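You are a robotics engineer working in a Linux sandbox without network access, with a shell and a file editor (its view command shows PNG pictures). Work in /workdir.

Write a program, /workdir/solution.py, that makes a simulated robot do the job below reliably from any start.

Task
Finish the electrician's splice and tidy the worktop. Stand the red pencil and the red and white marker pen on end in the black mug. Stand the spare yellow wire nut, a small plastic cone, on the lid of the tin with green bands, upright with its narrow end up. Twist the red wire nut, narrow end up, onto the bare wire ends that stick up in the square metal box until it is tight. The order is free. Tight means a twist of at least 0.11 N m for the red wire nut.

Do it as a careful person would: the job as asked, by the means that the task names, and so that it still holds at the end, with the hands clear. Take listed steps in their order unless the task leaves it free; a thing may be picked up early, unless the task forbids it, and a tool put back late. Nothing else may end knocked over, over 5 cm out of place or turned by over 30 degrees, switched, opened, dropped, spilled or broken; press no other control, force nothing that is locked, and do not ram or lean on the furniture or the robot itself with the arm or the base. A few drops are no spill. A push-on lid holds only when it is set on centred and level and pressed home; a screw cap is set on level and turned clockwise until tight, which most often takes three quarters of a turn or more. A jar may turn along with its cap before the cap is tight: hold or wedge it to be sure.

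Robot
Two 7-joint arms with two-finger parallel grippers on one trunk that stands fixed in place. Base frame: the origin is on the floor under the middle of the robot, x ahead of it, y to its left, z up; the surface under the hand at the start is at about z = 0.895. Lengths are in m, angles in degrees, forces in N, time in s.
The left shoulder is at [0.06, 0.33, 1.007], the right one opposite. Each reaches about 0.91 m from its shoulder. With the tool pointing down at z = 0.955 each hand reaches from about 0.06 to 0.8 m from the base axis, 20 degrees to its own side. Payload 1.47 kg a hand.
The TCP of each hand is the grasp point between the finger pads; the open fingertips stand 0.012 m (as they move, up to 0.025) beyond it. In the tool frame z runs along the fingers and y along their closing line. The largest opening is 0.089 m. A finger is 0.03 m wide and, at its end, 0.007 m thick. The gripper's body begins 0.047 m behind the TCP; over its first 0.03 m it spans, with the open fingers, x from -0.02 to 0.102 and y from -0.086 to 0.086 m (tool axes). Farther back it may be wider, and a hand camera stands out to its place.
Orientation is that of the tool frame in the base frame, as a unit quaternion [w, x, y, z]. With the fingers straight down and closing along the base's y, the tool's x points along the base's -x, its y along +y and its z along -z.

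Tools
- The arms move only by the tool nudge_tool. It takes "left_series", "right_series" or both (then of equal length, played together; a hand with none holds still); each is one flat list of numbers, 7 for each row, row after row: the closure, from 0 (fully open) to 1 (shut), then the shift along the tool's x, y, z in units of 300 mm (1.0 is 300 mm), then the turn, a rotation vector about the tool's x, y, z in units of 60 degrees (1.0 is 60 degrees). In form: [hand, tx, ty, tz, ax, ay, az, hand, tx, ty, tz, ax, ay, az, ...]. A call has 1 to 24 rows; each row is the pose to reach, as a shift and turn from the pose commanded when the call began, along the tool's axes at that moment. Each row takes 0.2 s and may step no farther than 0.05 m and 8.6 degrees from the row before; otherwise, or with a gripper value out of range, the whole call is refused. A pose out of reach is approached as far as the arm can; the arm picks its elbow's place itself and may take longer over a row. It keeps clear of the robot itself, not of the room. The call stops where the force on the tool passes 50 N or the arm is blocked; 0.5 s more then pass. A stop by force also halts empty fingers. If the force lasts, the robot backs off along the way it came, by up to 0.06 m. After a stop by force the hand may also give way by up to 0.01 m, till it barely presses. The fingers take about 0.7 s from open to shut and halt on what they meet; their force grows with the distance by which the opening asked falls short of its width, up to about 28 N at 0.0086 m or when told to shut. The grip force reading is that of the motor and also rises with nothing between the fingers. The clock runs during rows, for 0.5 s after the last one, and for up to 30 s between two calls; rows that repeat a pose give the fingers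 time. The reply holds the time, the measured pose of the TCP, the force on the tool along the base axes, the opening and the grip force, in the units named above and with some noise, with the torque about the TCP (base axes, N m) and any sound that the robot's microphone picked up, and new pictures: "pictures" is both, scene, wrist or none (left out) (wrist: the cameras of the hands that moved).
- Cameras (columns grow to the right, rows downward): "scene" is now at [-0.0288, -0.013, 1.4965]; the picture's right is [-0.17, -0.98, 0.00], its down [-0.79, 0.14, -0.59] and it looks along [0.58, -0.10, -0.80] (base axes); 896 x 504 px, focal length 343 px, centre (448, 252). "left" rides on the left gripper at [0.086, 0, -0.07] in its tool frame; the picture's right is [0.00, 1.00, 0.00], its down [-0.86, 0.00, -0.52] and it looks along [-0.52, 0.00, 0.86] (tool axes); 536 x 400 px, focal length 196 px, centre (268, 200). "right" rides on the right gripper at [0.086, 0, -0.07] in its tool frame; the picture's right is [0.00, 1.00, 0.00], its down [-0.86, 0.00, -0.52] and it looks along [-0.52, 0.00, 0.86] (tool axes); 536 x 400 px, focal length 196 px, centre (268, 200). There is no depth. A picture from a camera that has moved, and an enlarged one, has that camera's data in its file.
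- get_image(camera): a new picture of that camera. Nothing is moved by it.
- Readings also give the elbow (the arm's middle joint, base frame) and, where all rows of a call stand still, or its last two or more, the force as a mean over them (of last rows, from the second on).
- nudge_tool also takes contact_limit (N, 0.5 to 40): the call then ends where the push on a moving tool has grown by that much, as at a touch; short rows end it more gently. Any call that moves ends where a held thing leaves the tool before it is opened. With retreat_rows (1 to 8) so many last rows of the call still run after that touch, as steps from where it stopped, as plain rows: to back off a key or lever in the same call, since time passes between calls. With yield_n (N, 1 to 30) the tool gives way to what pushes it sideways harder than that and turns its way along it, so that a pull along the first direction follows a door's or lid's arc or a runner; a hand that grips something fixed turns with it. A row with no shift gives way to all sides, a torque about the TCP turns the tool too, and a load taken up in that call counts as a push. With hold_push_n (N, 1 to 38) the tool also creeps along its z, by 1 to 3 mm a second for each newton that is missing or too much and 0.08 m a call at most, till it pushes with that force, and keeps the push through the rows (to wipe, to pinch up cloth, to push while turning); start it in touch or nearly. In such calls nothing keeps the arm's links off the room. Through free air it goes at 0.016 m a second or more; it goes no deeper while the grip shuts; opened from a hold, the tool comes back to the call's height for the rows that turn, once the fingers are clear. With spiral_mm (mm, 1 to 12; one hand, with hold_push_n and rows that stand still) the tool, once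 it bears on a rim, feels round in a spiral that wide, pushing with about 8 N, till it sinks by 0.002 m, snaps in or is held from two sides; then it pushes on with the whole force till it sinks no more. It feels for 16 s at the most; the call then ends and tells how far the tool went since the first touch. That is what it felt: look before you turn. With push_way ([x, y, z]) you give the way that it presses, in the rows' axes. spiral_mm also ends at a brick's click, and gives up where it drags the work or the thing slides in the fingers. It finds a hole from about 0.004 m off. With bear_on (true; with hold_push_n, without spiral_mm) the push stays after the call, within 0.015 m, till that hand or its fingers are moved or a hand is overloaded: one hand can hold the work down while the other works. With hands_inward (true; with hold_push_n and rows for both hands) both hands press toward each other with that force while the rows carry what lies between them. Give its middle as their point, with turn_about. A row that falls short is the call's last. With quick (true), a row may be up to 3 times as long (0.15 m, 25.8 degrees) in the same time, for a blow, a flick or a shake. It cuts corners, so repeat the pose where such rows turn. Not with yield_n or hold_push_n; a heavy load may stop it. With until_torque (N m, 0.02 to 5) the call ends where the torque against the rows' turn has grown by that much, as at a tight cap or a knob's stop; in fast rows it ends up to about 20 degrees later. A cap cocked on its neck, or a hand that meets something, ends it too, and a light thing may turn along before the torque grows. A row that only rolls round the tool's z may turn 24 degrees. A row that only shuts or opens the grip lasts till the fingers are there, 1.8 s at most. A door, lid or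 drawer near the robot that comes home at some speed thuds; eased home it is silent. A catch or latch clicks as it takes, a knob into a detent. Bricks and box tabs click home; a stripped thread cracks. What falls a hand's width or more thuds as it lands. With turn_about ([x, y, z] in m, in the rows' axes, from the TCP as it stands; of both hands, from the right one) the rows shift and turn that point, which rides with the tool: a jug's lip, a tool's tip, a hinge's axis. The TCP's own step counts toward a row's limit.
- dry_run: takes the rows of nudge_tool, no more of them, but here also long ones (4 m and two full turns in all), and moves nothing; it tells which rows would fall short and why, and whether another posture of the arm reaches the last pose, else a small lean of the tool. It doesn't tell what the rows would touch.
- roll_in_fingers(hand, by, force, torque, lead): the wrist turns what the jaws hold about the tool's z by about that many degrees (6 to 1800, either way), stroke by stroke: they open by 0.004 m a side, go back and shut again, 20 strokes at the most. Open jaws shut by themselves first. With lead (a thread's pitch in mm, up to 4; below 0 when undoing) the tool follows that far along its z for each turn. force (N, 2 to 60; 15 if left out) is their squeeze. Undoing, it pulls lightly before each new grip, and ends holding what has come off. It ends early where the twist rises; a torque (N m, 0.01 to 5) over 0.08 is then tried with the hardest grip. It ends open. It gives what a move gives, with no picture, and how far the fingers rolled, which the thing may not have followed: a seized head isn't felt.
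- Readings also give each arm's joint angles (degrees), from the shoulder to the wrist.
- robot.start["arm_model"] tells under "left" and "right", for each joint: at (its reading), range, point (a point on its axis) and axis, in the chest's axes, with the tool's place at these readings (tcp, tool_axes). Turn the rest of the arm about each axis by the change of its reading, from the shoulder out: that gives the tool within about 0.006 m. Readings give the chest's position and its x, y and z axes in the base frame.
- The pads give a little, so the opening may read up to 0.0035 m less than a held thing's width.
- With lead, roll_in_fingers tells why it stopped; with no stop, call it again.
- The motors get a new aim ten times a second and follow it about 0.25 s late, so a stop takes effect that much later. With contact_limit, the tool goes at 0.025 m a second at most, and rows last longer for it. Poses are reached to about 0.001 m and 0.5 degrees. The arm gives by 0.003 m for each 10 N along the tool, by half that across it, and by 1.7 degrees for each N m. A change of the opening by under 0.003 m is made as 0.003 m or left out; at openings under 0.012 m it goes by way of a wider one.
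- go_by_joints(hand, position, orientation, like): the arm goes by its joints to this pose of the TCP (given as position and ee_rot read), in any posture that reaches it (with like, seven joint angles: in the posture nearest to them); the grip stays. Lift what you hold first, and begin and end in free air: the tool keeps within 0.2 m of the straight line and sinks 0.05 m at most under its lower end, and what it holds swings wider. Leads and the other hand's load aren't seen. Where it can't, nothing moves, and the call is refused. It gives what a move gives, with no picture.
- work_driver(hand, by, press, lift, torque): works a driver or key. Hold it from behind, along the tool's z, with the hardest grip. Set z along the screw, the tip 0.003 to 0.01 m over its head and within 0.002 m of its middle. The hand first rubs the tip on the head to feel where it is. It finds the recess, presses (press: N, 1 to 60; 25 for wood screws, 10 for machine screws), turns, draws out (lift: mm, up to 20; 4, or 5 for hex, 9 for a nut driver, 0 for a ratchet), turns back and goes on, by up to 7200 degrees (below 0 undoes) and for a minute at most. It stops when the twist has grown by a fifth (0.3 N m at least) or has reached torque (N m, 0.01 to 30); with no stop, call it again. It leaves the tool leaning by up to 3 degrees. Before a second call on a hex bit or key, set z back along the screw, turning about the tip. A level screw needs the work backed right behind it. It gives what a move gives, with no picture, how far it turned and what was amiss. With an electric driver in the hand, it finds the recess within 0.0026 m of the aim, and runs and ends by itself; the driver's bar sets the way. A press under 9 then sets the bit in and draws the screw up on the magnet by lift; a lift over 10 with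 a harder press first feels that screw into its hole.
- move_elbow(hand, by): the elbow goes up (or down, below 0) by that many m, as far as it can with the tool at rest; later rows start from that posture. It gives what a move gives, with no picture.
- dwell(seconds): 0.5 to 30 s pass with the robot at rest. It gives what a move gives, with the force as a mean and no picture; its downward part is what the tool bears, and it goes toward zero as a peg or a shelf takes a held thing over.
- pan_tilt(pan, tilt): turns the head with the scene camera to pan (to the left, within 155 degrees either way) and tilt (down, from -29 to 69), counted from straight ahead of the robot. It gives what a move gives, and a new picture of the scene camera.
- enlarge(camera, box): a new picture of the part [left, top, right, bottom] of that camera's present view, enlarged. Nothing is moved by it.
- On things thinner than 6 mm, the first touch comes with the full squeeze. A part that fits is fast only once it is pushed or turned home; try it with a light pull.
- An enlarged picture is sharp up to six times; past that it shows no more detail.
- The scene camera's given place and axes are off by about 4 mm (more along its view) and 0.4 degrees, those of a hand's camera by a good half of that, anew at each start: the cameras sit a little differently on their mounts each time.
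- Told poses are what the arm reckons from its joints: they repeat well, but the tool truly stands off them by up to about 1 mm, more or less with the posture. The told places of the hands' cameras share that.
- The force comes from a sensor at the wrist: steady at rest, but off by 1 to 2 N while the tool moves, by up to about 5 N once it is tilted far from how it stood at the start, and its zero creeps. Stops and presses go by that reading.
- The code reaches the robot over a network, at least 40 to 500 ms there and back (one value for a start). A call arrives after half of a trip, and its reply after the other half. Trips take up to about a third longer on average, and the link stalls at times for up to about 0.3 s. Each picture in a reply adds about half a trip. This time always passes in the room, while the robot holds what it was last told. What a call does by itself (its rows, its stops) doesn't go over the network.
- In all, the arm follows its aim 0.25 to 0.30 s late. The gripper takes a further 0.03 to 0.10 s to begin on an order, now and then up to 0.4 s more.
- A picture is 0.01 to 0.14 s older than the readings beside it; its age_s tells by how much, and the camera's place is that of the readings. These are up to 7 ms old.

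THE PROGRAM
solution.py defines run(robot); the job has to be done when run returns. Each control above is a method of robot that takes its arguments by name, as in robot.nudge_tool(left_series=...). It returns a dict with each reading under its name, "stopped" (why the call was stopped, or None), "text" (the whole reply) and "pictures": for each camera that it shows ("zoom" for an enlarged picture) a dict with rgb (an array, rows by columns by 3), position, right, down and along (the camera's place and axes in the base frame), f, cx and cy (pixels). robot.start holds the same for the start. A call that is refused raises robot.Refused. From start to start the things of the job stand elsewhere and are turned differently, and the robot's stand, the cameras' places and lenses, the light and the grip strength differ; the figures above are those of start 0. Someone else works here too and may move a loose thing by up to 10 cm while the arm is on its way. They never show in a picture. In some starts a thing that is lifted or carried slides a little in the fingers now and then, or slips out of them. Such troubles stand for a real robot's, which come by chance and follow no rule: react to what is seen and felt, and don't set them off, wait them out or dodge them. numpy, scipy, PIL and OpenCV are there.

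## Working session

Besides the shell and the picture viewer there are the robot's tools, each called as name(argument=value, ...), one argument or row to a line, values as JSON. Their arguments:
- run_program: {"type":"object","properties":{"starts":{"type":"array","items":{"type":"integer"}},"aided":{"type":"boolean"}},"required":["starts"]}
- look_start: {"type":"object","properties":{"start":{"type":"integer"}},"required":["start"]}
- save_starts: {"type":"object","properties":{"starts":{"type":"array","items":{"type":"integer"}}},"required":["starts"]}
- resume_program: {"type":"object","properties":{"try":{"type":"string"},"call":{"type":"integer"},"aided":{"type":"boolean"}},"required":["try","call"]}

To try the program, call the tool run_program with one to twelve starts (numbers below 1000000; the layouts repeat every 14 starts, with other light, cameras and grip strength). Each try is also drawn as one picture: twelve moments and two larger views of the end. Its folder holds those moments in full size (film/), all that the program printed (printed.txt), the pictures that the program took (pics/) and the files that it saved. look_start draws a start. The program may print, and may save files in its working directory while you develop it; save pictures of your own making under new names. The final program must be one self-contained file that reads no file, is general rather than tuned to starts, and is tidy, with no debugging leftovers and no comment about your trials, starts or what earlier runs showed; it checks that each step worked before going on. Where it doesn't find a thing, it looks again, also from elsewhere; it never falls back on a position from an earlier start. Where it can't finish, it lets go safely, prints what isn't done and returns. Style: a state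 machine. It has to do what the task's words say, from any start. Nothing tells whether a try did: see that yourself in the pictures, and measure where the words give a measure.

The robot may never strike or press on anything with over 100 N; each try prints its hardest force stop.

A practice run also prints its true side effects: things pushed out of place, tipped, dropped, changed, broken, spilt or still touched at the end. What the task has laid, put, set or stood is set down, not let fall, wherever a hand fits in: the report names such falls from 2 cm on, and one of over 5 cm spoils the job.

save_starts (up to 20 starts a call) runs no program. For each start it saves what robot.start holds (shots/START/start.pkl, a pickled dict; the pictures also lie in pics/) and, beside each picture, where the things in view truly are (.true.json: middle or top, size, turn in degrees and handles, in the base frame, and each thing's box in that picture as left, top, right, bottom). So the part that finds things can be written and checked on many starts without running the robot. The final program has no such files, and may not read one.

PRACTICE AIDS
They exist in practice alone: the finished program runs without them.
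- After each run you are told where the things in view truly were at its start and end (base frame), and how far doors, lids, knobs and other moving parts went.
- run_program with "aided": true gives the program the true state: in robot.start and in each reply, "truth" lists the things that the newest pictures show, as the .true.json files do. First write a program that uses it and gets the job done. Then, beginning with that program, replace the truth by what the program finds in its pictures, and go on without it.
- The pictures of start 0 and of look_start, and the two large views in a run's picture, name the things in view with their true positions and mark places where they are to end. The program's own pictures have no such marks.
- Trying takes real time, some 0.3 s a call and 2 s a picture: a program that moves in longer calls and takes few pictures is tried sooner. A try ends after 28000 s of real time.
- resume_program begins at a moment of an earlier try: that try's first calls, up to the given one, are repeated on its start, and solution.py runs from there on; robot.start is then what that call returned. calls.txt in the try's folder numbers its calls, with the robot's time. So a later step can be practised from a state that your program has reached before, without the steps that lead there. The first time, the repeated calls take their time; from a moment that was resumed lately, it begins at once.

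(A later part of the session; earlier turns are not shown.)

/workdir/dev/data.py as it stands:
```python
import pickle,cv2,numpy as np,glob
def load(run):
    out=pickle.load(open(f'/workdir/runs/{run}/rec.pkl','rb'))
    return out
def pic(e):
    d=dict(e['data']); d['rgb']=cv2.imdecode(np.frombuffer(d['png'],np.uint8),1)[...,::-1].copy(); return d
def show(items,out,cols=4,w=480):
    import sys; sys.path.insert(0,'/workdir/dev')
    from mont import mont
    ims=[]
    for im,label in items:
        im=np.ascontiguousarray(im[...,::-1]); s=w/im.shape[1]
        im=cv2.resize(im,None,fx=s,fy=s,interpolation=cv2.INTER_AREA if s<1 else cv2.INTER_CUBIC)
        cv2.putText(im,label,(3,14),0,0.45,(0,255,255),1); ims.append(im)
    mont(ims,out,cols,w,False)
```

```bash
cd /workdir/dev && cat p2_vision.py; cat build.sh
```

```text
# ------------------------------------------------------------------- vision

RING = heading(np.arange(0, 360, 15.0))
NUT_RINGS = [(-NUT_HEIGHT / 2, NUT_BASE), (-0.003, 0.0068), (NUT_HEIGHT / 2, NUT_TOP)]
WINGS = grid([-0.0112, 0.0112], [-0.0004, 0.0004], [-0.0107, 0.0048])
PAINT = {  # for each part of a thing: its shade, if it has one, and its rings as place along the thing and radius
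    "red nut": [("red", NUT_RINGS)],
    "yellow nut": [("yellow", NUT_RINGS)],
    "wire": [("copper", [(-WIRE_BARE / 2, WIRE_RADIUS), (WIRE_BARE / 2, WIRE_RADIUS)])],
    "marker": [("red", [(-0.0675, 0.008), (-0.06, 0.008)]), ("pale", [(-0.06, 0.0083), (0.019, 0.0083)]),
               ("red", [(0.021, 0.009), (0.0675, 0.009)])],
    "pencil": [("red", [(-0.0675, 0.0036), (0.0675, 0.0036)])],
    "tin": [(shade, [(low, TIN_RADIUS), (high, TIN_RADIUS)]) for shade, low, high in (
        ("green", 0.012, 0.0215), ("label", 0.0215, 0.0835), ("green", 0.0835, 0.106), (None, 0.106, TIN_HEIGHT))],
    "mug": [("dark", [(0.002, 0.037), (MUG_HEIGHT - 0.002, MUG_RADIUS)]), ("pale", [(MUG_HEIGHT - 0.001, MUG_RADIUS)]),
            ("plain", [(0.07, MUG_BORE)]), ("dark", [(0.03, 0.032)])],
}
HANDLE = [(0.04, 0.082), (0.062, 0.08), (0.072, 0.055), (0.06, 0.028), (0.04, 0.02)]  # out from the mug's axis, and up
SURROUND = {  # the shade that must not go on beyond the outline, and how far out that is checked
    "red nut": ("red", 0.004), "yellow nut": ("yellow", 0.004), "wire": ("copper", 0.0015),
    "marker": ("red", 0.005), "pencil": ("red", 0.004),
    "tin": ("green", 0.01), "mug": ("dim", 0.01), "box": ("dim", 0.01),
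}
POSSIBLE, LIKELY, SURE, CERTAIN = 0.3, 0.45, 0.55, 0.72  # scores of a fit


def ramp(values, zero, one):
    return np.clip((values - zero) / (one - zero), 0, 1)


def shades_of(rgb):
    """For each shade, how much each pixel has it, judged against the colour of the bench's wood."""
    r, g, b = np.log(cv2.GaussianBlur(rgb.astype(np.float32), (0, 0), 0.8) + 6).transpose(2, 0, 1)
    colour = np.stack([r - g, g - b, (r + g + b) / 3], -1)
    sample = colour[::3, ::3].reshape(-1, 3)
    wood = sample[((sample > [0.05, 0.15, 3.9]) & (sample < [0.5, 0.55, 9.0])).all(1)]
    wood = np.median(wood, 0) if len(wood) > 0.1 * len(sample) else np.array([0.21, 0.29, 4.8])
    redder, yellower, lighter = (colour - wood.astype(np.float32)).transpose(2, 0, 1)
    grey = ramp(redder + yellower, -0.12, -0.3) * ramp(redder, -0.55, -0.4)
    dark = ramp(lighter, -0.6, -1.0) * ramp(abs(redder + 0.1) + abs(yellower + 0.1), 0.7, 0.45)
    shades = {
        "red": ramp(redder, 0.25, 0.5) * ramp(yellower, 0.6, 0.3),
        "yellow": ramp(yellower, 0.33, 0.55) * ramp(redder, 0.6, 0.4),
        "green": ramp(redder, -0.35, -0.6) * ramp(yellower, -0.2, -0.05),
        "copper": ramp(r - g, 0.25, 0.42) * ramp(r - b, 0.4, 0.65) * ramp(g - b, 0.0, 0.1),
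        "pale": grey * ramp(lighter, -0.9, -0.5),
        "dark": dark,
        "plain": np.maximum(grey, dark),
    }
    shades["dim"] = shades["plain"] * (1 - 0.65 * ramp(lighter, -0.25, 0.1))
    shades["label"] = np.maximum(shades["pale"], 0.6 * (1 - shades["green"]))
    shades["marked"] = np.maximum.reduce([shades[s] for s in ("red", "yellow", "green", "plain")])
    return shades


def painted_parts(thing):
    """The convex parts of a thing: a shade and corner points for each."""
    axis = UP if thing.name in VESSELS else thing.axis
    out = thing.axis if thing.name in VESSELS else unit(np.cross(axis, UP if abs(axis[2]) < 0.9 else [1.0, 0, 0]))
    frame = np.array([out, np.cross(axis, out), axis])
    if thing.name == "box":
        square = np.vstack([corner * 0.9 + RING * 0.1 for corner in grid([-1, 1], [-1, 1], [0])]) * BOX_HALF
        foot, waist, rim = (square + UP * BOX_HEIGHT * share for share in (0.0, 0.5, 1.0))
        parts = [(None, np.vstack([foot, waist])), ("pale", np.vstack([waist, rim])), ("dim", rim * [0.94, 0.94, 1])]
    else:
        parts = [(shade, np.vstack([RING * radius + UP * place for place, radius in rings]))
                 for shade, rings in PAINT[thing.name]]
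    if thing.name in NUTS:
        parts.append((parts[0][0], WINGS @ turn(UP, np.radians(thing.roll)).T))
    if thing.name == "mug":
        bends = [np.array([x, 0, z]) + grid(*[[-0.004, 0.004]] * 3) for x, z in HANDLE]
        parts = [("dark", np.vstack(pair)) for pair in zip(bends, bends[1:])] + parts
    return [(shade, thing.centre + points @ frame) for shade, points in parts]


def outline(thing):
    return np.vstack([points for _, points in painted_parts(thing)])


def widened(points):
    """Corner points of a convex shape with a few millimetres to spare all round."""
    return (points[::2, None] + grid(*[[-0.003, 0.003]] * 3)).reshape(-1, 3)


def body_of(vessel):
    """Corner points of a vessel without its handle."""
    return np.vstack([points for _, points in painted_parts(vessel)[-4:]])


class Picture:
    """A picture with the pinhole camera that took it, and a mask of the pixels that are not blocked."""

    def __init__(self, rgb, position, axes, focal, centre):
        self.rgb, self.position, self.axes, self.focal, self.centre = rgb, position, axes, focal, centre
        self.size = np.array(rgb.shape[1::-1])
        self.maps, self.masks = {}, [np.ones(rgb.shape[:2], np.float32)]

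    @classmethod
    def of(cls, data, offset=0.0):
        return cls(np.asarray(data["rgb"]), np.array(data["position"], float) + offset,
                   unit(np.array([data["right"], data["down"], data["along"]], float)),
                   float(data["f"]), np.array([data["cx"], data["cy"]], float))

    def project(self, points):
        local = (np.asarray(points) - self.position) @ self.axes.T
        return self.centre + self.focal * local[..., :2] / np.maximum(local[..., 2:], 1e-3)

    def hit(self, pixels, z):
        """Where the rays of pixels meet a level plane."""
        rays = (np.asarray(pixels, float) - self.centre) / self.focal @ self.axes[:2] + self.axes[2]
        return self.position + rays * ((z - self.position[2]) / np.minimum(rays[..., 2:], -1e-6))

    def scale(self, point):
        """Pixels for each metre at a point."""
        return self.focal / max(float((point - self.position) @ self.axes[2]), 1e-3)

    def shows(self, points):
        pixels = self.project(points)
        return ((pixels >= 0) & (pixels < self.size)).all(-1)

    def behind(self, screens, windows=()):
        """The same picture without what lies behind some convex screens, save for their windows."""
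        mask = np.ones_like(self.masks[0])
        for value, shapes in enumerate((screens, windows)):
            for points in shapes:
                if ((points - self.position) @ self.axes[2]).min() > 0.01:
                    cv2.fillConvexPoly(mask, cv2.convexHull(self.project(points).astype(np.int32)), value)
        return self.masked(mask)

    def masked(self, mask):
        picture = copy.copy(self)
        picture.masks = [mask * self.masks[0]]
        return picture

    def shade(self, name, halvings=0):
        """The map of a shade, at the picture's size halved so many times."""
        if not self.maps:
            self.maps.update({shade: [values] for shade, values in shades_of(self.rgb).items()})
        return halved(self.maps[name], halvings)

    def shade_at(self, name, points):
        """The shade at which points of the room are seen; zero where they are not."""
        x, y = np.moveaxis(np.clip(self.project(points), 0, self.size - 1).astype(int), -1, 0)
        return self.shade(name)[y, x] * self.masks[0][y, x] * self.shows(points)

    def match(self, thing, grain):
        """From 0 to 1: how well the picture shows every shade of the thing, seen with pixels of about grain."""
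        scale = self.scale(thing.centre)
        halvings = int(np.clip(np.log2(grain * scale), 0, 5))
        mask, parts = halved(self.masks, halvings), painted_parts(thing)
        if thing.name not in VESSELS:
            parts.sort(key=lambda part: -np.linalg.norm(part[1].mean(0) - self.position))
        polygons = [self.project(points) / 2 ** halvings - 0.5 for _, points in parts]
        beyond, width = SURROUND[thing.name]
        width, corners = max(2, round(width * scale / 2 ** halvings)), np.vstack(polygons)
        low, high = np.floor(corners.min(0) - width).astype(int), np.ceil(corners.max(0) + width + 1).astype(int)
        first, last = np.maximum(low, 0), np.minimum(high, mask.shape[::-1])
        if (last <= first).any() or (high - low).max() > 1500:
            return 0.0
        shades, labels = list(dict.fromkeys(shade for shade, _ in parts)), np.zeros((high - low)[::-1], np.uint8)
        for (shade, _), polygon in zip(parts, polygons):
            hull = cv2.convexHull(np.round((polygon - low) * 16).astype(np.int32))
            cv2.fillConvexPoly(labels, hull, shades.index(shade) + 1, shift=4)
        rim = (cv2.dilate(labels, np.ones((2 * width + 1,) * 2, np.uint8)) > 0) & (labels == 0)
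        (x0, y0), (x1, y1), (u0, v0), (u1, v1) = first, last, first - low, last - low

        @functools.cache
        def patch(shade):
            """The shade round the thing; on a nut, with the streaks of its gloss filled in."""
            values, gloss = self.shade(shade, halvings)[y0:y1, x0:x1], np.ones((width | 1,) * 2, np.uint8)
            return cv2.morphologyEx(values, cv2.MORPH_CLOSE, gloss) if thing.name in NUTS else values

        def measure(shade, region):
            """The region's area in view, and the share of it that has the shade."""
            region = region[v0:v1, u0:u1]
            weights = mask[y0:y1, x0:x1][region]
            area = float(weights.sum())
            return area, float(patch(shade)[region] @ weights) / (area + 0.5)

        areas, shares = np.array([measure(shade, labels == label) for label, shade in enumerate(shades, 1) if shade]).T
        weights = np.sqrt(areas) + 0.1 * np.sqrt(areas.sum()) + 1e-9
        inside = np.exp(np.average(np.log(0.02 + 0.98 * shares), weights=weights))
        in_view = measure(beyond, labels > 0)[0] / max(np.count_nonzero(labels), 1)
        return float(inside * np.interp(in_view, [0, 0.25, 0.6], [0, 0.8, 1]) * (1 - measure(beyond, rim)[1]))


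def halved(pyramid, halvings):
    while len(pyramid) <= halvings:
        pyramid.append(cv2.resize(pyramid[-1], None, fx=0.5, fy=0.5, interpolation=cv2.INTER_AREA))
    return pyramid[halvings]


def fit(picture, thing, freedoms, possible, step, finest):
    """Moves a thing to the possible place where it best matches a picture; each freedom shifts its two ends."""
    while True:
        grain = min(step, thing.radius / 2)
        rolled = [replace(thing, roll=roll) for roll in (range(0, 180, 12) if thing.name in NUTS else [0])]
        thing, improved = max((replace(t, score=picture.match(t, grain)) for t in rolled), key=lambda t: t.score), True
        while improved:
            improved = False
            for freedom, sign in itertools.product(freedoms(thing), (1, -1)):
                moved = thing.with_ends(*(thing.ends + sign * step * np.array(freedom)))
                moved.score = picture.match(moved, grain) if possible(moved) else 0.0
                if moved.score > thing.score + 1e-5:
                    thing, improved = moved, True
        if step <= finest:
            return thing
        step /= 2


def sliding(thing):
    """The freedoms of a thing that rests on something level."""
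    along = heading(bearing(thing.axis))
    across = np.cross(UP, along)
    turning = [] if thing.upright or thing.name == "tin" else [(across, -across)]
    return [(along, along), (across, across), (along + across,) * 2, (along - across,) * 2, *turning]


def best_fits(picture, guesses, freedoms=sliding, possible=lambda thing: True, count=3):
    """Fits the most promising of the guesses that lie apart; the best fit comes first."""
    if not guesses:
        return []
    radius, chosen = guesses[0].radius, []
    step = radius / 4.5 if guesses[0].name in NUTS else min(guesses[0].length / 8, 0.008)
    finest = min(radius / 30 if guesses[0].upright else radius / 8, 0.001)
    for guess in sorted(guesses, key=lambda g: -picture.match(g, min(step, radius / 2, 0.005))):
        gaps = [guess.centre - other.centre if guess.name in VESSELS else guess.ends - other.ends for other in chosen]
        if all(abs(gap).max() > guess.length / 2 for gap in gaps):
            chosen.append(guess)
            if len(chosen) == count:
                break
    return sorted((fit(picture, g, freedoms, possible, step, finest) for g in chosen), key=lambda t: -t.score)


def blobs(picture, shade, z, least, most):
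    """Patches of a shade as points on a level plane, if their area in square metres is within bounds."""
    patches = (picture.shade(shade) * picture.masks[0] > 0.5).astype(np.uint8)
    count, labels, stats, middles = cv2.connectedComponentsWithStats(patches)
    for label in range(1, count):
        x, y, w, h, area = stats[label]
        if least < area / picture.scale(picture.hit(middles[label], z)) ** 2 < most and area > 3:
            rows, columns = np.nonzero(labels[y:y + h, x:x + w] == label)
            yield picture.hit(np.stack([columns + x + 0.5, rows + y + 0.5], 1), z)


def front_edge(picture):
    """How far ahead of the robot the bench's top begins."""
    xs = np.arange(WORKTOP[0, 0], 0.55, 0.005)
    marked = picture.shade_at("marked", grid(xs, np.linspace(-0.3, 0.3, 61), [TABLE])).reshape(len(xs), -1)
    return float(xs[np.argmax(np.cumsum(marked.mean(1) - 0.6))])


def guesses_for(picture, name, area, floor):
    """Rough placings of a thing on a level floor, wherever in an area the picture has its colour."""
    if name in VESSELS:
        spots = grid(np.arange(*WORKTOP[:, 0], 0.015), np.arange(*WORKTOP[:, 1], 0.015), [floor])
        radius, top = SIZES[name][1], Thing(name, np.zeros(3)).top
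        spots = spots[area.holds(spots, radius / 2)]
        if name == "tin":
            promise = picture.shade_at("green", spots[:, None] + RING * radius + top * 0.8).mean(1)
        else:
            inner = np.vstack([RING[::3] * radius * 0.6 + top * share for share in (0.2, 0.5, 0.8)])
            promise = (picture.shade_at("plain", spots[:, None] + inner).mean(1)
                       - 0.6 * picture.shade_at("plain", spots[:, None] + RING * radius * 1.7 + top * 0.4).mean(1))
        spots = spots[[i for i in np.argsort(-promise)[:400] if promise[i] > 0.1]]
        yaws = (0.0, 30.0, 60.0) if name == "box" else (0.0,)
        return [Thing(name, spot, heading(yaw)) for spot in spots for yaw in yaws]
    guesses = []
    if name in NUTS:
        for points in blobs(picture, SURROUND[name][0], floor + 0.01, 4e-5, 9e-4):
            middle = points.mean(0)
            guesses += [Thing(name, at_height(middle, floor + NUT_HEIGHT / 2), axis) for axis in (UP, -UP)]
            guesses += [Thing(name, at_height(middle, floor + NUT_BASE), axis) for axis in RING]
    else:
        for points in blobs(picture, "red", floor + SIZES[name][1], 1e-4, 2.5e-3):
            middle = points.mean(0)
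            line = np.linalg.eigh(np.cov(points.T))[1][:, 2]
            guesses += [Thing(name, middle + axis * (((points - middle) @ axis).max() - 0.0675), axis)
                        for axis in (line, -line)]
    return [g for g in guesses if area.holds(g.centre)]


def hidden(eye, points, things):
    """The share of the points that the things hide from an eye."""
    points = np.atleast_2d(points)
    rays = points + unit(eye - points) * np.arange(0.0, 0.2, 0.004)[:, None, None]
    return float(np.mean(np.any([(t.distance(rays) < 0).any(0) for t in things] + [[False] * len(points)], 0)))


def find(picture, name, area, others=(), floor=TABLE):
    """Fits of a thing that stands or lies on a level floor and is no part of the others, best first."""
    vessels = [t for t in others if t.name in VESSELS and t.name != name]
    solids = vessels + [t for t in others if t.name in PENS and name in NUTS]
    picture = picture.behind([body_of(t) for t in vessels])
    if name == "mug":
        picture = picture.masked(1 - picture.shade("red"))

    def free(thing):
        if name in VESSELS:
            return all(apart(t.centre, thing.centre) > 0.9 * (t.radius + thing.radius) for t in vessels)
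        return all(t.distance(np.linspace(*thing.ends, 9)).min() > -0.002 for t in solids)

    count = 6 if area.within > 0.05 or name in NUTS else 3
    found = best_fits(picture, guesses_for(picture, name, area, floor), count=count)
    found = [t for t in found if t.score > POSSIBLE and area.holds(t.centre) and free(t)]
    if name == "mug":
        found = [best_fits(picture, [replace(m, axis=way) for way in RING], count=1)[0] for m in found]
    for thing in found:
        if name == "box":
            tips = (points.mean(0) for shade in ("copper", "red")
                    for points in blobs(picture, shade, thing.top[2], 0, 8e-4))
            thing.score *= 1.0 if any(apart(tip, thing.top) < 0.016 for tip in tips) else 0.6
        if name in NUTS and floor == TABLE:
            around = thing.centre + np.vstack([RING * 0.019, RING * 0.024])
            thing.score *= np.mean(picture.shows(around) - 0.25 * picture.shade_at("marked", around))
        if thing.fallen:  # a flat view can't tell a fallen nut from a standing one
            thing.score *= 0.78 + 0.22 * unit(picture.position - thing.centre)[2] ** 2
    return sorted(found, key=lambda t: -t.score)


def find_on(picture, name, vessel):
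    """Fits of a nut on the tin's lid or on the box's floor, best first."""
    height, within = (TIN_HEIGHT, TIN_RADIUS) if vessel.name == "tin" else (BOX_FLOOR, 1.1 * BOX_HALF)
    return find(picture, name, Area().around(vessel.centre, within), floor=TABLE + height)


def find_loose(picture, name, area, others):
    """Fits of a thing on the table, best first; a nut may also have fallen onto the tin or into the box."""
    found = find(picture, name, area, others)
    for vessel in others:
        if name in NUTS and vessel.name in ("tin", "box"):
            found += [nut for nut in find_on(picture, name, vessel) if area.holds(nut.centre)]
    return sorted(found, key=lambda t: -t.score)


def find_upright(picture, name, foot, within):
    """The best fit of a wire end or nut that stands at the height of a point and near it, or None."""
    z, area = foot[2] + SIZES[name][0] / 2, 2 * SIZES[name][0] * SIZES[name][1]
    guesses = [Thing(name, points.mean(0)) for points in blobs(picture, SURROUND[name][0], z, area / 8, area * 4)]
    found = best_fits(picture, [g for g in guesses if apart(g.centre, foot) < within])
    return found[0] if found and found[0].score > POSSIBLE else None


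def find_in_mug(picture, name, mug):
    """The best fit of a pen that stands in the mug, or None. The marker's red is never taken for the pencil."""
    marker = find_in_mug(picture, "marker", mug) if name == "pencil" else None
    if marker:
        plug, barrel, cap = (widened(points) for _, points in painted_parts(marker))
        not_barrel = np.maximum(picture.behind([barrel]).masks[0], picture.shade("red"))
        picture = picture.behind([plug, cap]).masked(not_barrel)
    length, radius = SIZES[name]
    floor, room = mug.centre + UP * (MUG_FLOOR + radius / 2), MUG_BORE - radius
    guesses = []
    for low, high in itertools.product([*RING[::2] * room, np.zeros(3)], [*RING * room, np.zeros(3)]):
        axis = unit(mug.top + high - floor - low)
        guesses += [Thing(name, floor + low + axis * length / 2, axis * sign) for sign in (1, -1)]

    def leaning(pen):
        return [freedom for way in RING[:12:6] for freedom in ((way, 0 * way), (0 * way, way), (way, way))]

    def fits_bore(pen):
        shaft = pen.centre + np.outer([floor[2], mug.top[2]] - pen.centre[2], pen.axis / pen.axis[2])
        return apart(shaft, mug.centre).max() < room + 0.007

    picture = picture.behind([body_of(mug)], [mug.top + RING * MUG_BORE])
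    best = best_fits(picture, guesses, leaning, fits_bore, count=2)[0]
    return best if best.score > LIKELY else None


def mug_holds(mug, pen):
    return pen.upright and apart(pen.centre, mug.centre) < MUG_RADIUS


class Cameras:
    """Takes whole, enlarged and pieced pictures with the head and hand cameras."""

    HEAD_PAN, HEAD_TILT = 0.0, 46.0
    MOST_ZOOM, TILE_ZOOM = 6, 3

    def __init__(self, link, arms):
        self.link, self.arms = link, arms
        self.views = {name: Picture.of(data) for name, data in link.readings["pictures"].items()}
        self.mounts = {side: (self.views[side].axes @ arm.pose.axes, arm.pose.to_tool(self.views[side].position))
                       for side, arm in arms.items()}
        self.head_errors = {}  # for things seen both ways, from the head's place for it to a hand's
        self.hand_errors = {side: np.zeros(3) for side in arms}  # how far a camera misplaces things, in tool axes

    @property
    def head_offset(self):
        """The shift that brings what the head camera tells into line with what the hands' cameras tell."""
        return np.median(list(self.head_errors.values()), 0) if self.head_errors else np.zeros(3)

    def view(self, camera):
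        """The camera as it stands now, with old pixels."""
        old = self.views[camera]
        if camera not in self.arms:
            return old
        pose, (axes, position) = self.arms[camera].pose, self.mounts[camera]
        return Picture(old.rgb, pose.to_base(position), axes @ pose.axes.T, old.focal, old.centre)

    def picture(self, camera, data):
        if camera in self.arms:
            return Picture.of(data, -self.arms[camera].pose.axes @ self.hand_errors[camera])
        return Picture.of(data, self.head_offset)

    def past_hand(self, camera, picture):
        """A picture without the part that the hand itself and its load fill."""
        if camera not in self.arms:
            return picture
        arm = self.arms[camera]
        screens = [*hand_screens(round(arm.width, 3)), *([widened(outline(arm.load.held))] if arm.load else [])]
        return picture.behind([arm.pose.to_base(points) for points in screens])

    def aim_head(self):
        reply = self.link.call("pan_tilt", pan=self.HEAD_PAN, tilt=self.HEAD_TILT)
        self.views["scene"] = Picture.of(reply["pictures"]["scene"])

    def whole(self, camera):
        return self.picture(camera, self.link.call("get_image", camera=camera)["pictures"][camera])

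    def enlarged(self, camera, corner, size):
        box = [int(v) for v in (*corner, *(corner + size))]
        return self.picture(camera, self.link.call("enlarge", camera=camera, box=box)["pictures"]["zoom"])

    def close_up(self, camera, points, margin):
        """An enlarged picture that shows the points and a margin around them."""
        view, points = self.view(camera), np.atleast_2d(points)
        pixels, border = view.project(points), margin * view.scale(points.mean(0))
        low, high = pixels.min(0) - border, pixels.max(0) + border
        share = max(((high - low) / view.size).max(), 1 / self.MOST_ZOOM)
        if share > 0.85:
            return self.whole(camera)
        size = np.round(view.size * share)
        return self.enlarged(camera, np.round(np.clip((low + high - size) / 2, 0, view.size - size)), size)

    def pieced(self, camera, points):
        """One sharp picture of the part of the view that holds the points, pieced from enlarged ones."""
        view, zoom = self.view(camera), self.TILE_ZOOM
        pixels, size = view.project(points), view.size // zoom
        low = np.clip(pixels.min(0), 0, view.size - size).astype(int)
        high = np.clip(pixels.max(0), low + size, view.size).astype(int)
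        canvas = np.zeros((*((high - low) * zoom)[::-1], 3), np.uint8)
        counts = np.ceil((high - low) / size).astype(int)
        for corner in grid(*(np.linspace(a, b, n) for a, b, n in zip(low, high - size, counts))).astype(int):
            tile = self.enlarged(camera, corner, size)
            (x, y), (w, h) = (corner - low) * zoom, size * zoom
            canvas[y:y + h, x:x + w] = cv2.resize(tile.rgb, (int(w), int(h)), interpolation=cv2.INTER_AREA)
        return Picture(canvas, tile.position, tile.axes, view.focal * zoom, (view.centre - low) * zoom)
#!/bin/bash
cd /workdir/dev
if [ "$1" = final ]; then cat p1_geometry.py p2_vision.py p3_motion.py p4_job.py > ../solution.py
else cat p1_geometry.py p2_vision.py p3_motion.py p4_job.py p5_dev.py > ../solution.py; fi
python3 -m py_compile ../solution.py && rm -rf ../__pycache__; python3 -m pyflakes ../solution.py 2>/dev/null | head
```

```bash
cd /workdir/dev && cat p1_geometry.py; cat common.py t_knob.py
```

```text
"""Twists the red wire nut onto the splice, stands the yellow one on the tin, and the two pens in the mug.

Things are found by fitting their painted shapes to the pictures: roughly with the head camera, then
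closely with a hand's camera. The job itself is the state machine Job, at the end of the file.
Lengths are in metres, angles in degrees, forces in newtons.
"""

import contextlib
import copy
import functools
import itertools
from dataclasses import dataclass, field, replace

import cv2
import numpy as np
from scipy.spatial.distance import cdist
from scipy.spatial.transform import Rotation

TABLE = 0.895
WORKTOP = np.array([[0.27, -0.66], [0.83, 0.66]])  # the part of the bench that is searched
NUT_HEIGHT, NUT_BASE, NUT_TOP = 0.026, 0.0074, 0.0041
MUG_HEIGHT, MUG_RADIUS, MUG_BORE, MUG_FLOOR = 0.095, 0.039, 0.034, 0.007
TIN_HEIGHT, TIN_RADIUS = 0.120, 0.054
BOX_HEIGHT, BOX_HALF, BOX_FLOOR = 0.040, 0.050, 0.004
WIRE_HEIGHT, WIRE_BARE, WIRE_RADIUS = 0.072, 0.010, 0.0015
SIZES = {  # length along the axis, and radius
    "red nut": (NUT_HEIGHT, NUT_BASE), "yellow nut": (NUT_HEIGHT, NUT_BASE),
    "marker": (0.135, 0.009), "pencil": (0.172, 0.0038), "wire": (WIRE_BARE, WIRE_RADIUS),
    "tin": (2 * TIN_RADIUS, TIN_RADIUS), "mug": (2 * MUG_RADIUS, MUG_RADIUS), "box": (2 * BOX_HALF, BOX_HALF),
}
NUTS, PENS, VESSELS = ("red nut", "yellow nut"), ("marker", "pencil"), ("tin", "mug", "box")
FULL_OPENING, FINGER_HALF = 0.089, 0.015
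UP = np.array([0.0, 0.0, 1.0])


class Trouble(Exception):
    """A step did not work out."""


# ----------------------------------------------------------------- geometry

def unit(v):
    return v / np.linalg.norm(v, axis=-1, keepdims=True)


def heading(angle):
    """Level unit vectors for angles counted from the base's x axis."""
    a = np.radians(angle)
    return np.stack([np.cos(a), np.sin(a), np.zeros_like(a)], -1)


def bearing(v):
    return np.degrees(np.arctan2(v[..., 1], v[..., 0]))


def level(v):
    return np.asarray(v) * [1.0, 1.0, 0.0]


def apart(a, b):
    """The distance between points as seen from above."""
    return np.linalg.norm(level(a - b), axis=-1)


def at_height(point, z):
    return level(point) + UP * z


def turn(axis, radians):
    return Rotation.from_rotvec(np.multiply.outer(radians, axis)).as_matrix()


def grid(*axes):
    return np.array(list(itertools.product(*axes)), float)


@dataclass
class Area:
    """The part of the worktop that lies behind its front edge and within some distance of a point."""
    front: float = WORKTOP[0, 0]
    middle: np.ndarray = field(default_factory=UP.copy)
    within: float = np.inf

    def around(self, middle, within):
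        return Area(self.front, middle, within)

    def holds(self, points, inset=-0.01):
        x, y = points[..., 0], points[..., 1]
        return ((x > self.front + inset) & (x < WORKTOP[1, 0]) & (y > WORKTOP[0, 1]) & (y < WORKTOP[1, 1])
                & (apart(points, self.middle) < self.within))


@dataclass
class Pose:
    """The place of the TCP and the tool's axes, as columns."""
    position: np.ndarray
    axes: np.ndarray

    @classmethod
    def facing(cls, yaw, tilt=0.0):
        """The pose at the origin with the camera on the side of yaw and the fingers swung toward it by tilt."""
        side, t = heading(yaw), np.radians(tilt)
        x, z = side * np.cos(t) + UP * np.sin(t), side * np.sin(t) - UP * np.cos(t)
        return cls(np.zeros(3), np.stack([x, np.cross(z, x), z], 1))

    @property
    def yaw(self):
        return float(bearing(self.axes[:, 1])) + 90.0

    @property
    def tilt(self):
        return float(np.degrees(np.arctan2(self.axes[2, 0], -self.axes[2, 2])))

    def shifted(self, shift):
        return Pose(self.position + shift, self.axes)

    def with_point(self, in_tool, in_base):
        """The pose, shifted so that a point of the tool lies on a point of the room."""
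        return self.shifted(in_base - self.to_base(in_tool))

    def to_base(self, points):
        return self.position + np.asarray(points) @ self.axes.T

    def to_tool(self, points):
        return (np.asarray(points) - self.position) @ self.axes

    def spin_to(self, other):
        return Rotation.from_matrix(self.axes.T @ other.axes).as_rotvec(degrees=True)

    def miss(self, other):
        """How far it is off another pose, with a degree counted as two millimetres."""
        return max(np.linalg.norm(self.position - other.position), 0.002 * np.linalg.norm(self.spin_to(other)))


@dataclass
class Thing:
    """A thing in the base frame, and how well it fitted its last picture.

    A pen's or nut's axis runs along it, toward the nut's narrow end. A vessel's centre lies on
    the table, and its axis is level: toward the mug's handle, or along a wall of the box.
    """
    name: str
    centre: np.ndarray
    axis: np.ndarray = field(default_factory=UP.copy)
    score: float = 0.0
    roll: float = 0.0  # of a nut's wings about its axis

    @property
    def length(self):
        return SIZES[self.name][0]

    @property
    def radius(self):
        return SIZES[self.name][1]

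    @property
    def ends(self):
        return self.centre + np.outer([-0.5, 0.5], self.axis) * self.length

    @property
    def upright(self):
        return abs(self.axis[2]) > 0.7

    @property
    def fallen(self):
        """Whether it is a nut that lies, or stands on its narrow end."""
        return self.name in NUTS and self.axis[2] < 0.7

    @property
    def bottom(self):
        """The height of a pen's or nut's lowest point."""
        return self.ends[:, 2].min() - (0.0 if self.upright else self.radius)

    @property
    def top(self):
        """The middle of a vessel's top."""
        return self.centre + UP * {"tin": TIN_HEIGHT, "mug": MUG_HEIGHT, "box": WIRE_HEIGHT}[self.name]

    def shifted(self, shift):
        return replace(self, centre=self.centre + shift)

    def with_ends(self, first, second):
        return replace(self, centre=(first + second) / 2, axis=unit(second - first))

    def distance(self, points):
        """How far points are from the thing's surface; below zero inside."""
        d = points - self.centre
        along = d @ self.axis
        if self.name not in VESSELS:
            nearest = np.clip(along, -self.length / 2, self.length / 2)[..., None] * self.axis
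            return np.linalg.norm(d - nearest, axis=-1) - self.radius
        radial, across, z = np.hypot(d[..., 0], d[..., 1]), d @ np.cross(UP, self.axis), d[..., 2]

        def solid(aside, above):
            return np.minimum(np.maximum(aside, above), 0) + np.hypot(np.maximum(aside, 0), np.maximum(above, 0))

        if self.name == "tin":
            return solid(radial - TIN_RADIUS, z - TIN_HEIGHT)
        if self.name == "mug":
            wall = solid(np.maximum(radial - MUG_RADIUS, MUG_BORE - radial), z - MUG_HEIGHT)
            handle = solid(np.maximum(abs(along - 0.057) - 0.021, abs(across) - 0.009), z - MUG_HEIGHT + 0.005)
            return np.minimum(wall, handle)
        walls = solid(abs(np.maximum(abs(along), abs(across)) - BOX_HALF + 0.002) - 0.002, z - BOX_HEIGHT)
        return np.minimum(walls, solid(radial - 0.005, z - WIRE_HEIGHT))


def finger_reach(opening):
    """How far the fingertips stand beyond the TCP."""
    return float(np.interp(opening, [0, 0.018, 0.027, 0.044, 0.062, FULL_OPENING],
                           [0.0244, 0.0252, 0.0251, 0.0237, 0.0206, 0.012]))


@functools.lru_cache
def hand_points(opening):
    """Points on the hand in the tool frame: those of the finger ends, and those of the rest."""
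    tip, half, xs = finger_reach(opening), opening / 2, [-FINGER_HALF, 0, FINGER_HALF]

    def both(y):
        return [-y, y]

    fingers = np.vstack([grid(xs, both(half) + both(half + 0.007), [tip, tip - 0.009]),
                         grid(xs, both(half + 0.013), [tip - 0.018, tip - 0.03])])
    rest = [grid(xs, both(half + 0.02), [tip - 0.038, tip - 0.05]),
            grid(xs, both(0.04 + 0.4 * opening), [-0.036]),
            grid([-0.02, 0.02], both(0.058 + 0.32 * opening), [-0.047, -0.062, -0.077]),
            grid([-0.022, 0, 0.022], np.linspace(-0.05, 0.05, 7), [-0.047]),
            grid([0.07, 0.086, 0.102], [-0.017, 0, 0.017], [-0.049, -0.07, -0.095]),
            grid([0.05, 0.07], [0], [-0.08, -0.11, -0.14])]
    for z, x in ((-0.065, 0.028), (-0.085, 0.033), (-0.11, 0.038), (-0.14, 0.04)):
        rest += [grid(both(x), np.linspace(-0.045, 0.045, 5), [z]), grid([0], both(0.055), [z])]
    for z in (-0.17, -0.2, -0.23, -0.26):
        rest.append(heading(np.arange(0, 360, 45.0)) * 0.047 + UP * z)
    return fingers, np.vstack(rest)


def hand_screens(opening):
    """The two fingers and the palm as convex sets of points in the tool frame."""
    points = np.vstack(hand_points(opening))
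    x, y, z = points.T
    palm = points[(z < -0.04) & (z > -0.08) & (x < 0.04)]
    roots = grid([-FINGER_HALF, FINGER_HALF], [0.012, 0.06], [-0.047])
    finger = np.vstack([points[(z > -0.04) & (y > 0)], roots])
    return finger, finger * [1, -1, 1], palm


class Kinematics:
    """Forward and closed-form inverse kinematics of one arm, from the robot's own model."""

    def __init__(self, model, chest):
        self.at, self.limits = np.array(model["at"]), np.array(model["range"])
        self.points, self.axes = np.array(model["point"]) + chest, unit(np.array(model["axis"]))
        self.tcp, self.tool = np.array(model["tcp"]) + chest, np.array(model["tool_axes"]).T
        tcp, tool, points, axes = self.forward(np.zeros(7))
        self.shoulder, self.tool_zero, self.sense = points[1], np.round(tool), np.round(axes.sum(1))
        self.upper, self.fore, self.hand = np.diff([points[1], points[3], points[4], tcp], axis=0) * [1, 0, 1]

    def forward(self, joints):
        """TCP, tool axes, and a point and the axis of each joint."""
        turns = Rotation.from_rotvec(self.axes * np.radians(joints - self.at)[:, None]).as_matrix()
        rot, shift, points, axes = np.eye(3), np.zeros(3), [], []
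        for point, axis, step in zip(self.points, self.axes, turns):
            points.append(rot @ point + shift)
            axes.append(rot @ axis)
            shift, rot = shift + rot @ (point - step @ point), rot @ step
        return rot @ self.tcp + shift, rot @ self.tool, np.array(points), np.array(axes)

    def shape(self, joints):
        """The tool's pose, and points along the middle of the upper arm, forearm and wrist."""
        tcp, tool, p, _ = self.forward(joints)
        links = np.linspace(p[1], p[2], 6)[2:], np.linspace(p[3], p[4], 8), np.linspace(p[4], p[6], 3)
        return Pose(tcp, tool), np.vstack(links)

    def solutions(self, pose):
        """All postures for a pose, over a sweep of the last joint."""
        y_axis = [0, 1.0, 0]
        q7 = np.radians(np.arange(-168.0, 169.0, 3.0))
        wrist = pose.axes @ self.tool_zero.T @ turn(UP, -q7)
        span = pose.position - wrist @ self.hand - self.shoulder
        upper, fore = np.linalg.norm(self.upper), np.linalg.norm(self.fore)
        bend = ((span ** 2).sum(1) - upper ** 2 - fore ** 2) / (2 * upper * fore)
        q4 = (np.arccos(np.clip(bend, -1, 1)) + np.arctan2(self.upper[0], self.upper[2])
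              - np.arctan2(self.fore[0], self.fore[2]))
        elbow = turn(y_axis, q4)
        own_span, own_fore, span = unit(self.upper + elbow @ self.fore), elbow[:, :, 2], unit(span)
        a, b = (wrist[:, :, 0] * span).sum(1), (wrist[:, :, 2] * span).sum(1)
        cone = (own_span * own_fore).sum(1) / np.hypot(a, b)
        keep = (abs(bend) < 0.9999) & (abs(cone) < 1)
        q7, wrist, span, q4, elbow, own_span, own_fore, a, b, cone = (
            v[keep] for v in (q7, wrist, span, q4, elbow, own_span, own_fore, a, b, cone))

        def frame(u, v):
            normal = unit(np.cross(u, v))
            return np.stack([u, normal, np.cross(u, normal)], 2)

        found = []
        for side in (1, -1):
            t = np.arctan2(a, b) + side * np.arccos(cone)
            forearm = wrist[:, :, 0] * np.sin(t)[:, None] + wrist[:, :, 2] * np.cos(t)[:, None]
            arm = frame(span, forearm) @ frame(own_span, own_fore).transpose(0, 2, 1)
            rest = (arm @ elbow).transpose(0, 2, 1) @ wrist
            q5, q6 = np.arctan2(-rest[:, 0, 1], rest[:, 1, 1]), np.arctan2(-rest[:, 2, 0], rest[:, 2, 2])
            for flip in (1, -1):
                q1 = np.arctan2(flip * arm[:, 1, 2], flip * arm[:, 0, 2])
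                q2 = flip * np.arccos(np.clip(arm[:, 2, 2], -1, 1))
                q3 = np.arctan2(flip * arm[:, 2, 1], -flip * arm[:, 2, 0])
                found.append(np.stack([q1, q2, q3, q4, q5, q6, q7], 1))
        joints = np.degrees(np.vstack(found)) * self.sense
        return joints[((joints > self.limits[:, 0] + 4) & (joints < self.limits[:, 1] - 4)).all(1)]

    def posture(self, pose, near=None):
        """The easiest elbow-up posture for a pose and its strain; None and infinity if out of reach."""
        q = self.solutions(pose)
        q = q[(abs(q[:, 2]) < 60) & (abs(q[:, 4]) < 125) & (q[:, 5] > 12) & (q[:, 3] > 33) & (q[:, 3] < 150)]
        if not len(q):
            return None, np.inf
        strain = ((q[:, 2] / 45) ** 2 + (q[:, 4] / 100) ** 4 + (q[:, 6] / 160) ** 6
                  + np.maximum(0, (58 - q[:, 3]) / 15) ** 2 + np.maximum(0, (35 - q[:, 5]) / 20) ** 2
                  + np.maximum(0, (q[:, 5] - 125) / 20) ** 2)
        if near is not None:
            strain += (((q - near) / 60) ** 2).sum(1)
        return q[np.argmin(strain)], float(strain.min())

    def outward(self, point):
        """The bearing of a point from the shoulder: the tool's yaw there in the middle of the last joint's range."""
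        return float(bearing(point - self.shoulder))
import sys,time; sys.path.insert(0,'/workdir/dev')
from data import *
import copy
for f in ('p1_geometry','p2_vision'): exec(open(f'/workdir/dev/{f}.py').read())
np.set_printoptions(precision=1,suppress=True,linewidth=200)
def true_thing(name,t):
    c=np.array(t.get('centre',t.get('top')),float)
    if name in PENS: return Thing(name,c,heading(t['yaw'])*np.cos(np.radians(t['tilt']))+UP*np.sin(np.radians(t['tilt'])))
    if name in NUTS: return Thing(name,c)
    return Thing(name,at_height(c,TABLE),heading(t['yaw']))
def draw(P,things):
    im=P.rgb.copy()
    for t in things:
        for sh,pts in painted_parts(t):
            cv2.polylines(im,[cv2.convexHull(np.round((P.project(pts)-.5)*16).astype(np.int32))],True,(0,255,255),1,cv2.LINE_AA,4)
    return im
RUNS=[1,2,3,6,7,8,9,10,11,12]
def picture(e,mask=True):
    P=Picture.of(pic(e)); r=e['read']
    if mask and e['src'] in('left','right') and e['cam']!='scene':
        side=e['src']; pose=Pose(np.array(r[side+'_position']),Rotation.from_quat(np.roll(r[side+'_ee_rot'],-1)).as_matrix())
        if np.linalg.norm(P.position-pose.position)<0.15: P=P.behind([pose.to_base(p) for p in hand_screens(round(r[side+'_width'],3))])
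    return P
from common import *
import glob
from multiprocessing import Pool
def one(d):
    out=[]; R=load(d.split('/')[-1])
    for e in R:
        if 'nut' not in e['tag'] or e['cam']!='zoom' or e['src']=='scene' or not e['tag'].endswith(('look_down','see_again')): continue
        n=' '.join(e['tag'].split('/')[0].split()[1:3]); t=e['truth'].get(n)
        if not t or not e['tag'].startswith(('locate','approach')): continue
        P=picture(e); mid=P.hit(P.size/2,TABLE+.01)
        if P.scale(mid)<3000: continue
        others=[Thing(k,*v) for k,v in e['things'].items()]
        F=find(P,n,Area().around(mid,.06),others)
        if not F: continue
        f=F[0]; true=apart(f.centre,np.array(t['centre']))<.015
        if not true and n=='red nut': continue
        whole=P.shows(f.centre+RING*.025).all()
        out.append((d[-11:],e['n'],n,e['tag'].split('/')[-1],true,round(f.score,2),whole,f.fallen))
    return out
if __name__=='__main__':
    ds=sorted(glob.glob('/workdir/runs/020_start*'))+sorted(glob.glob('/workdir/runs/019_start*'))+sorted(glob.glob('/workdir/runs/017_start*'))
    with Pool(2) as p: O=sum(p.map(one,ds),[])
    pickle.dump(O,open('/tmp/O.pkl','wb'))
    for tag in ('look_down','see_again'):
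        T=sorted([o for o in O if o[4] and o[3]==tag],key=lambda o:o[5]); B=sorted([o for o in O if not o[4] and o[3]==tag],key=lambda o:-o[5])
        print(tag,len(T),len(B),np.percentile([o[5] for o in T],[5,25,50]))
        for o in T[:12]: print('  true',o)
        for o in B[:12]: print('  false',o)
```

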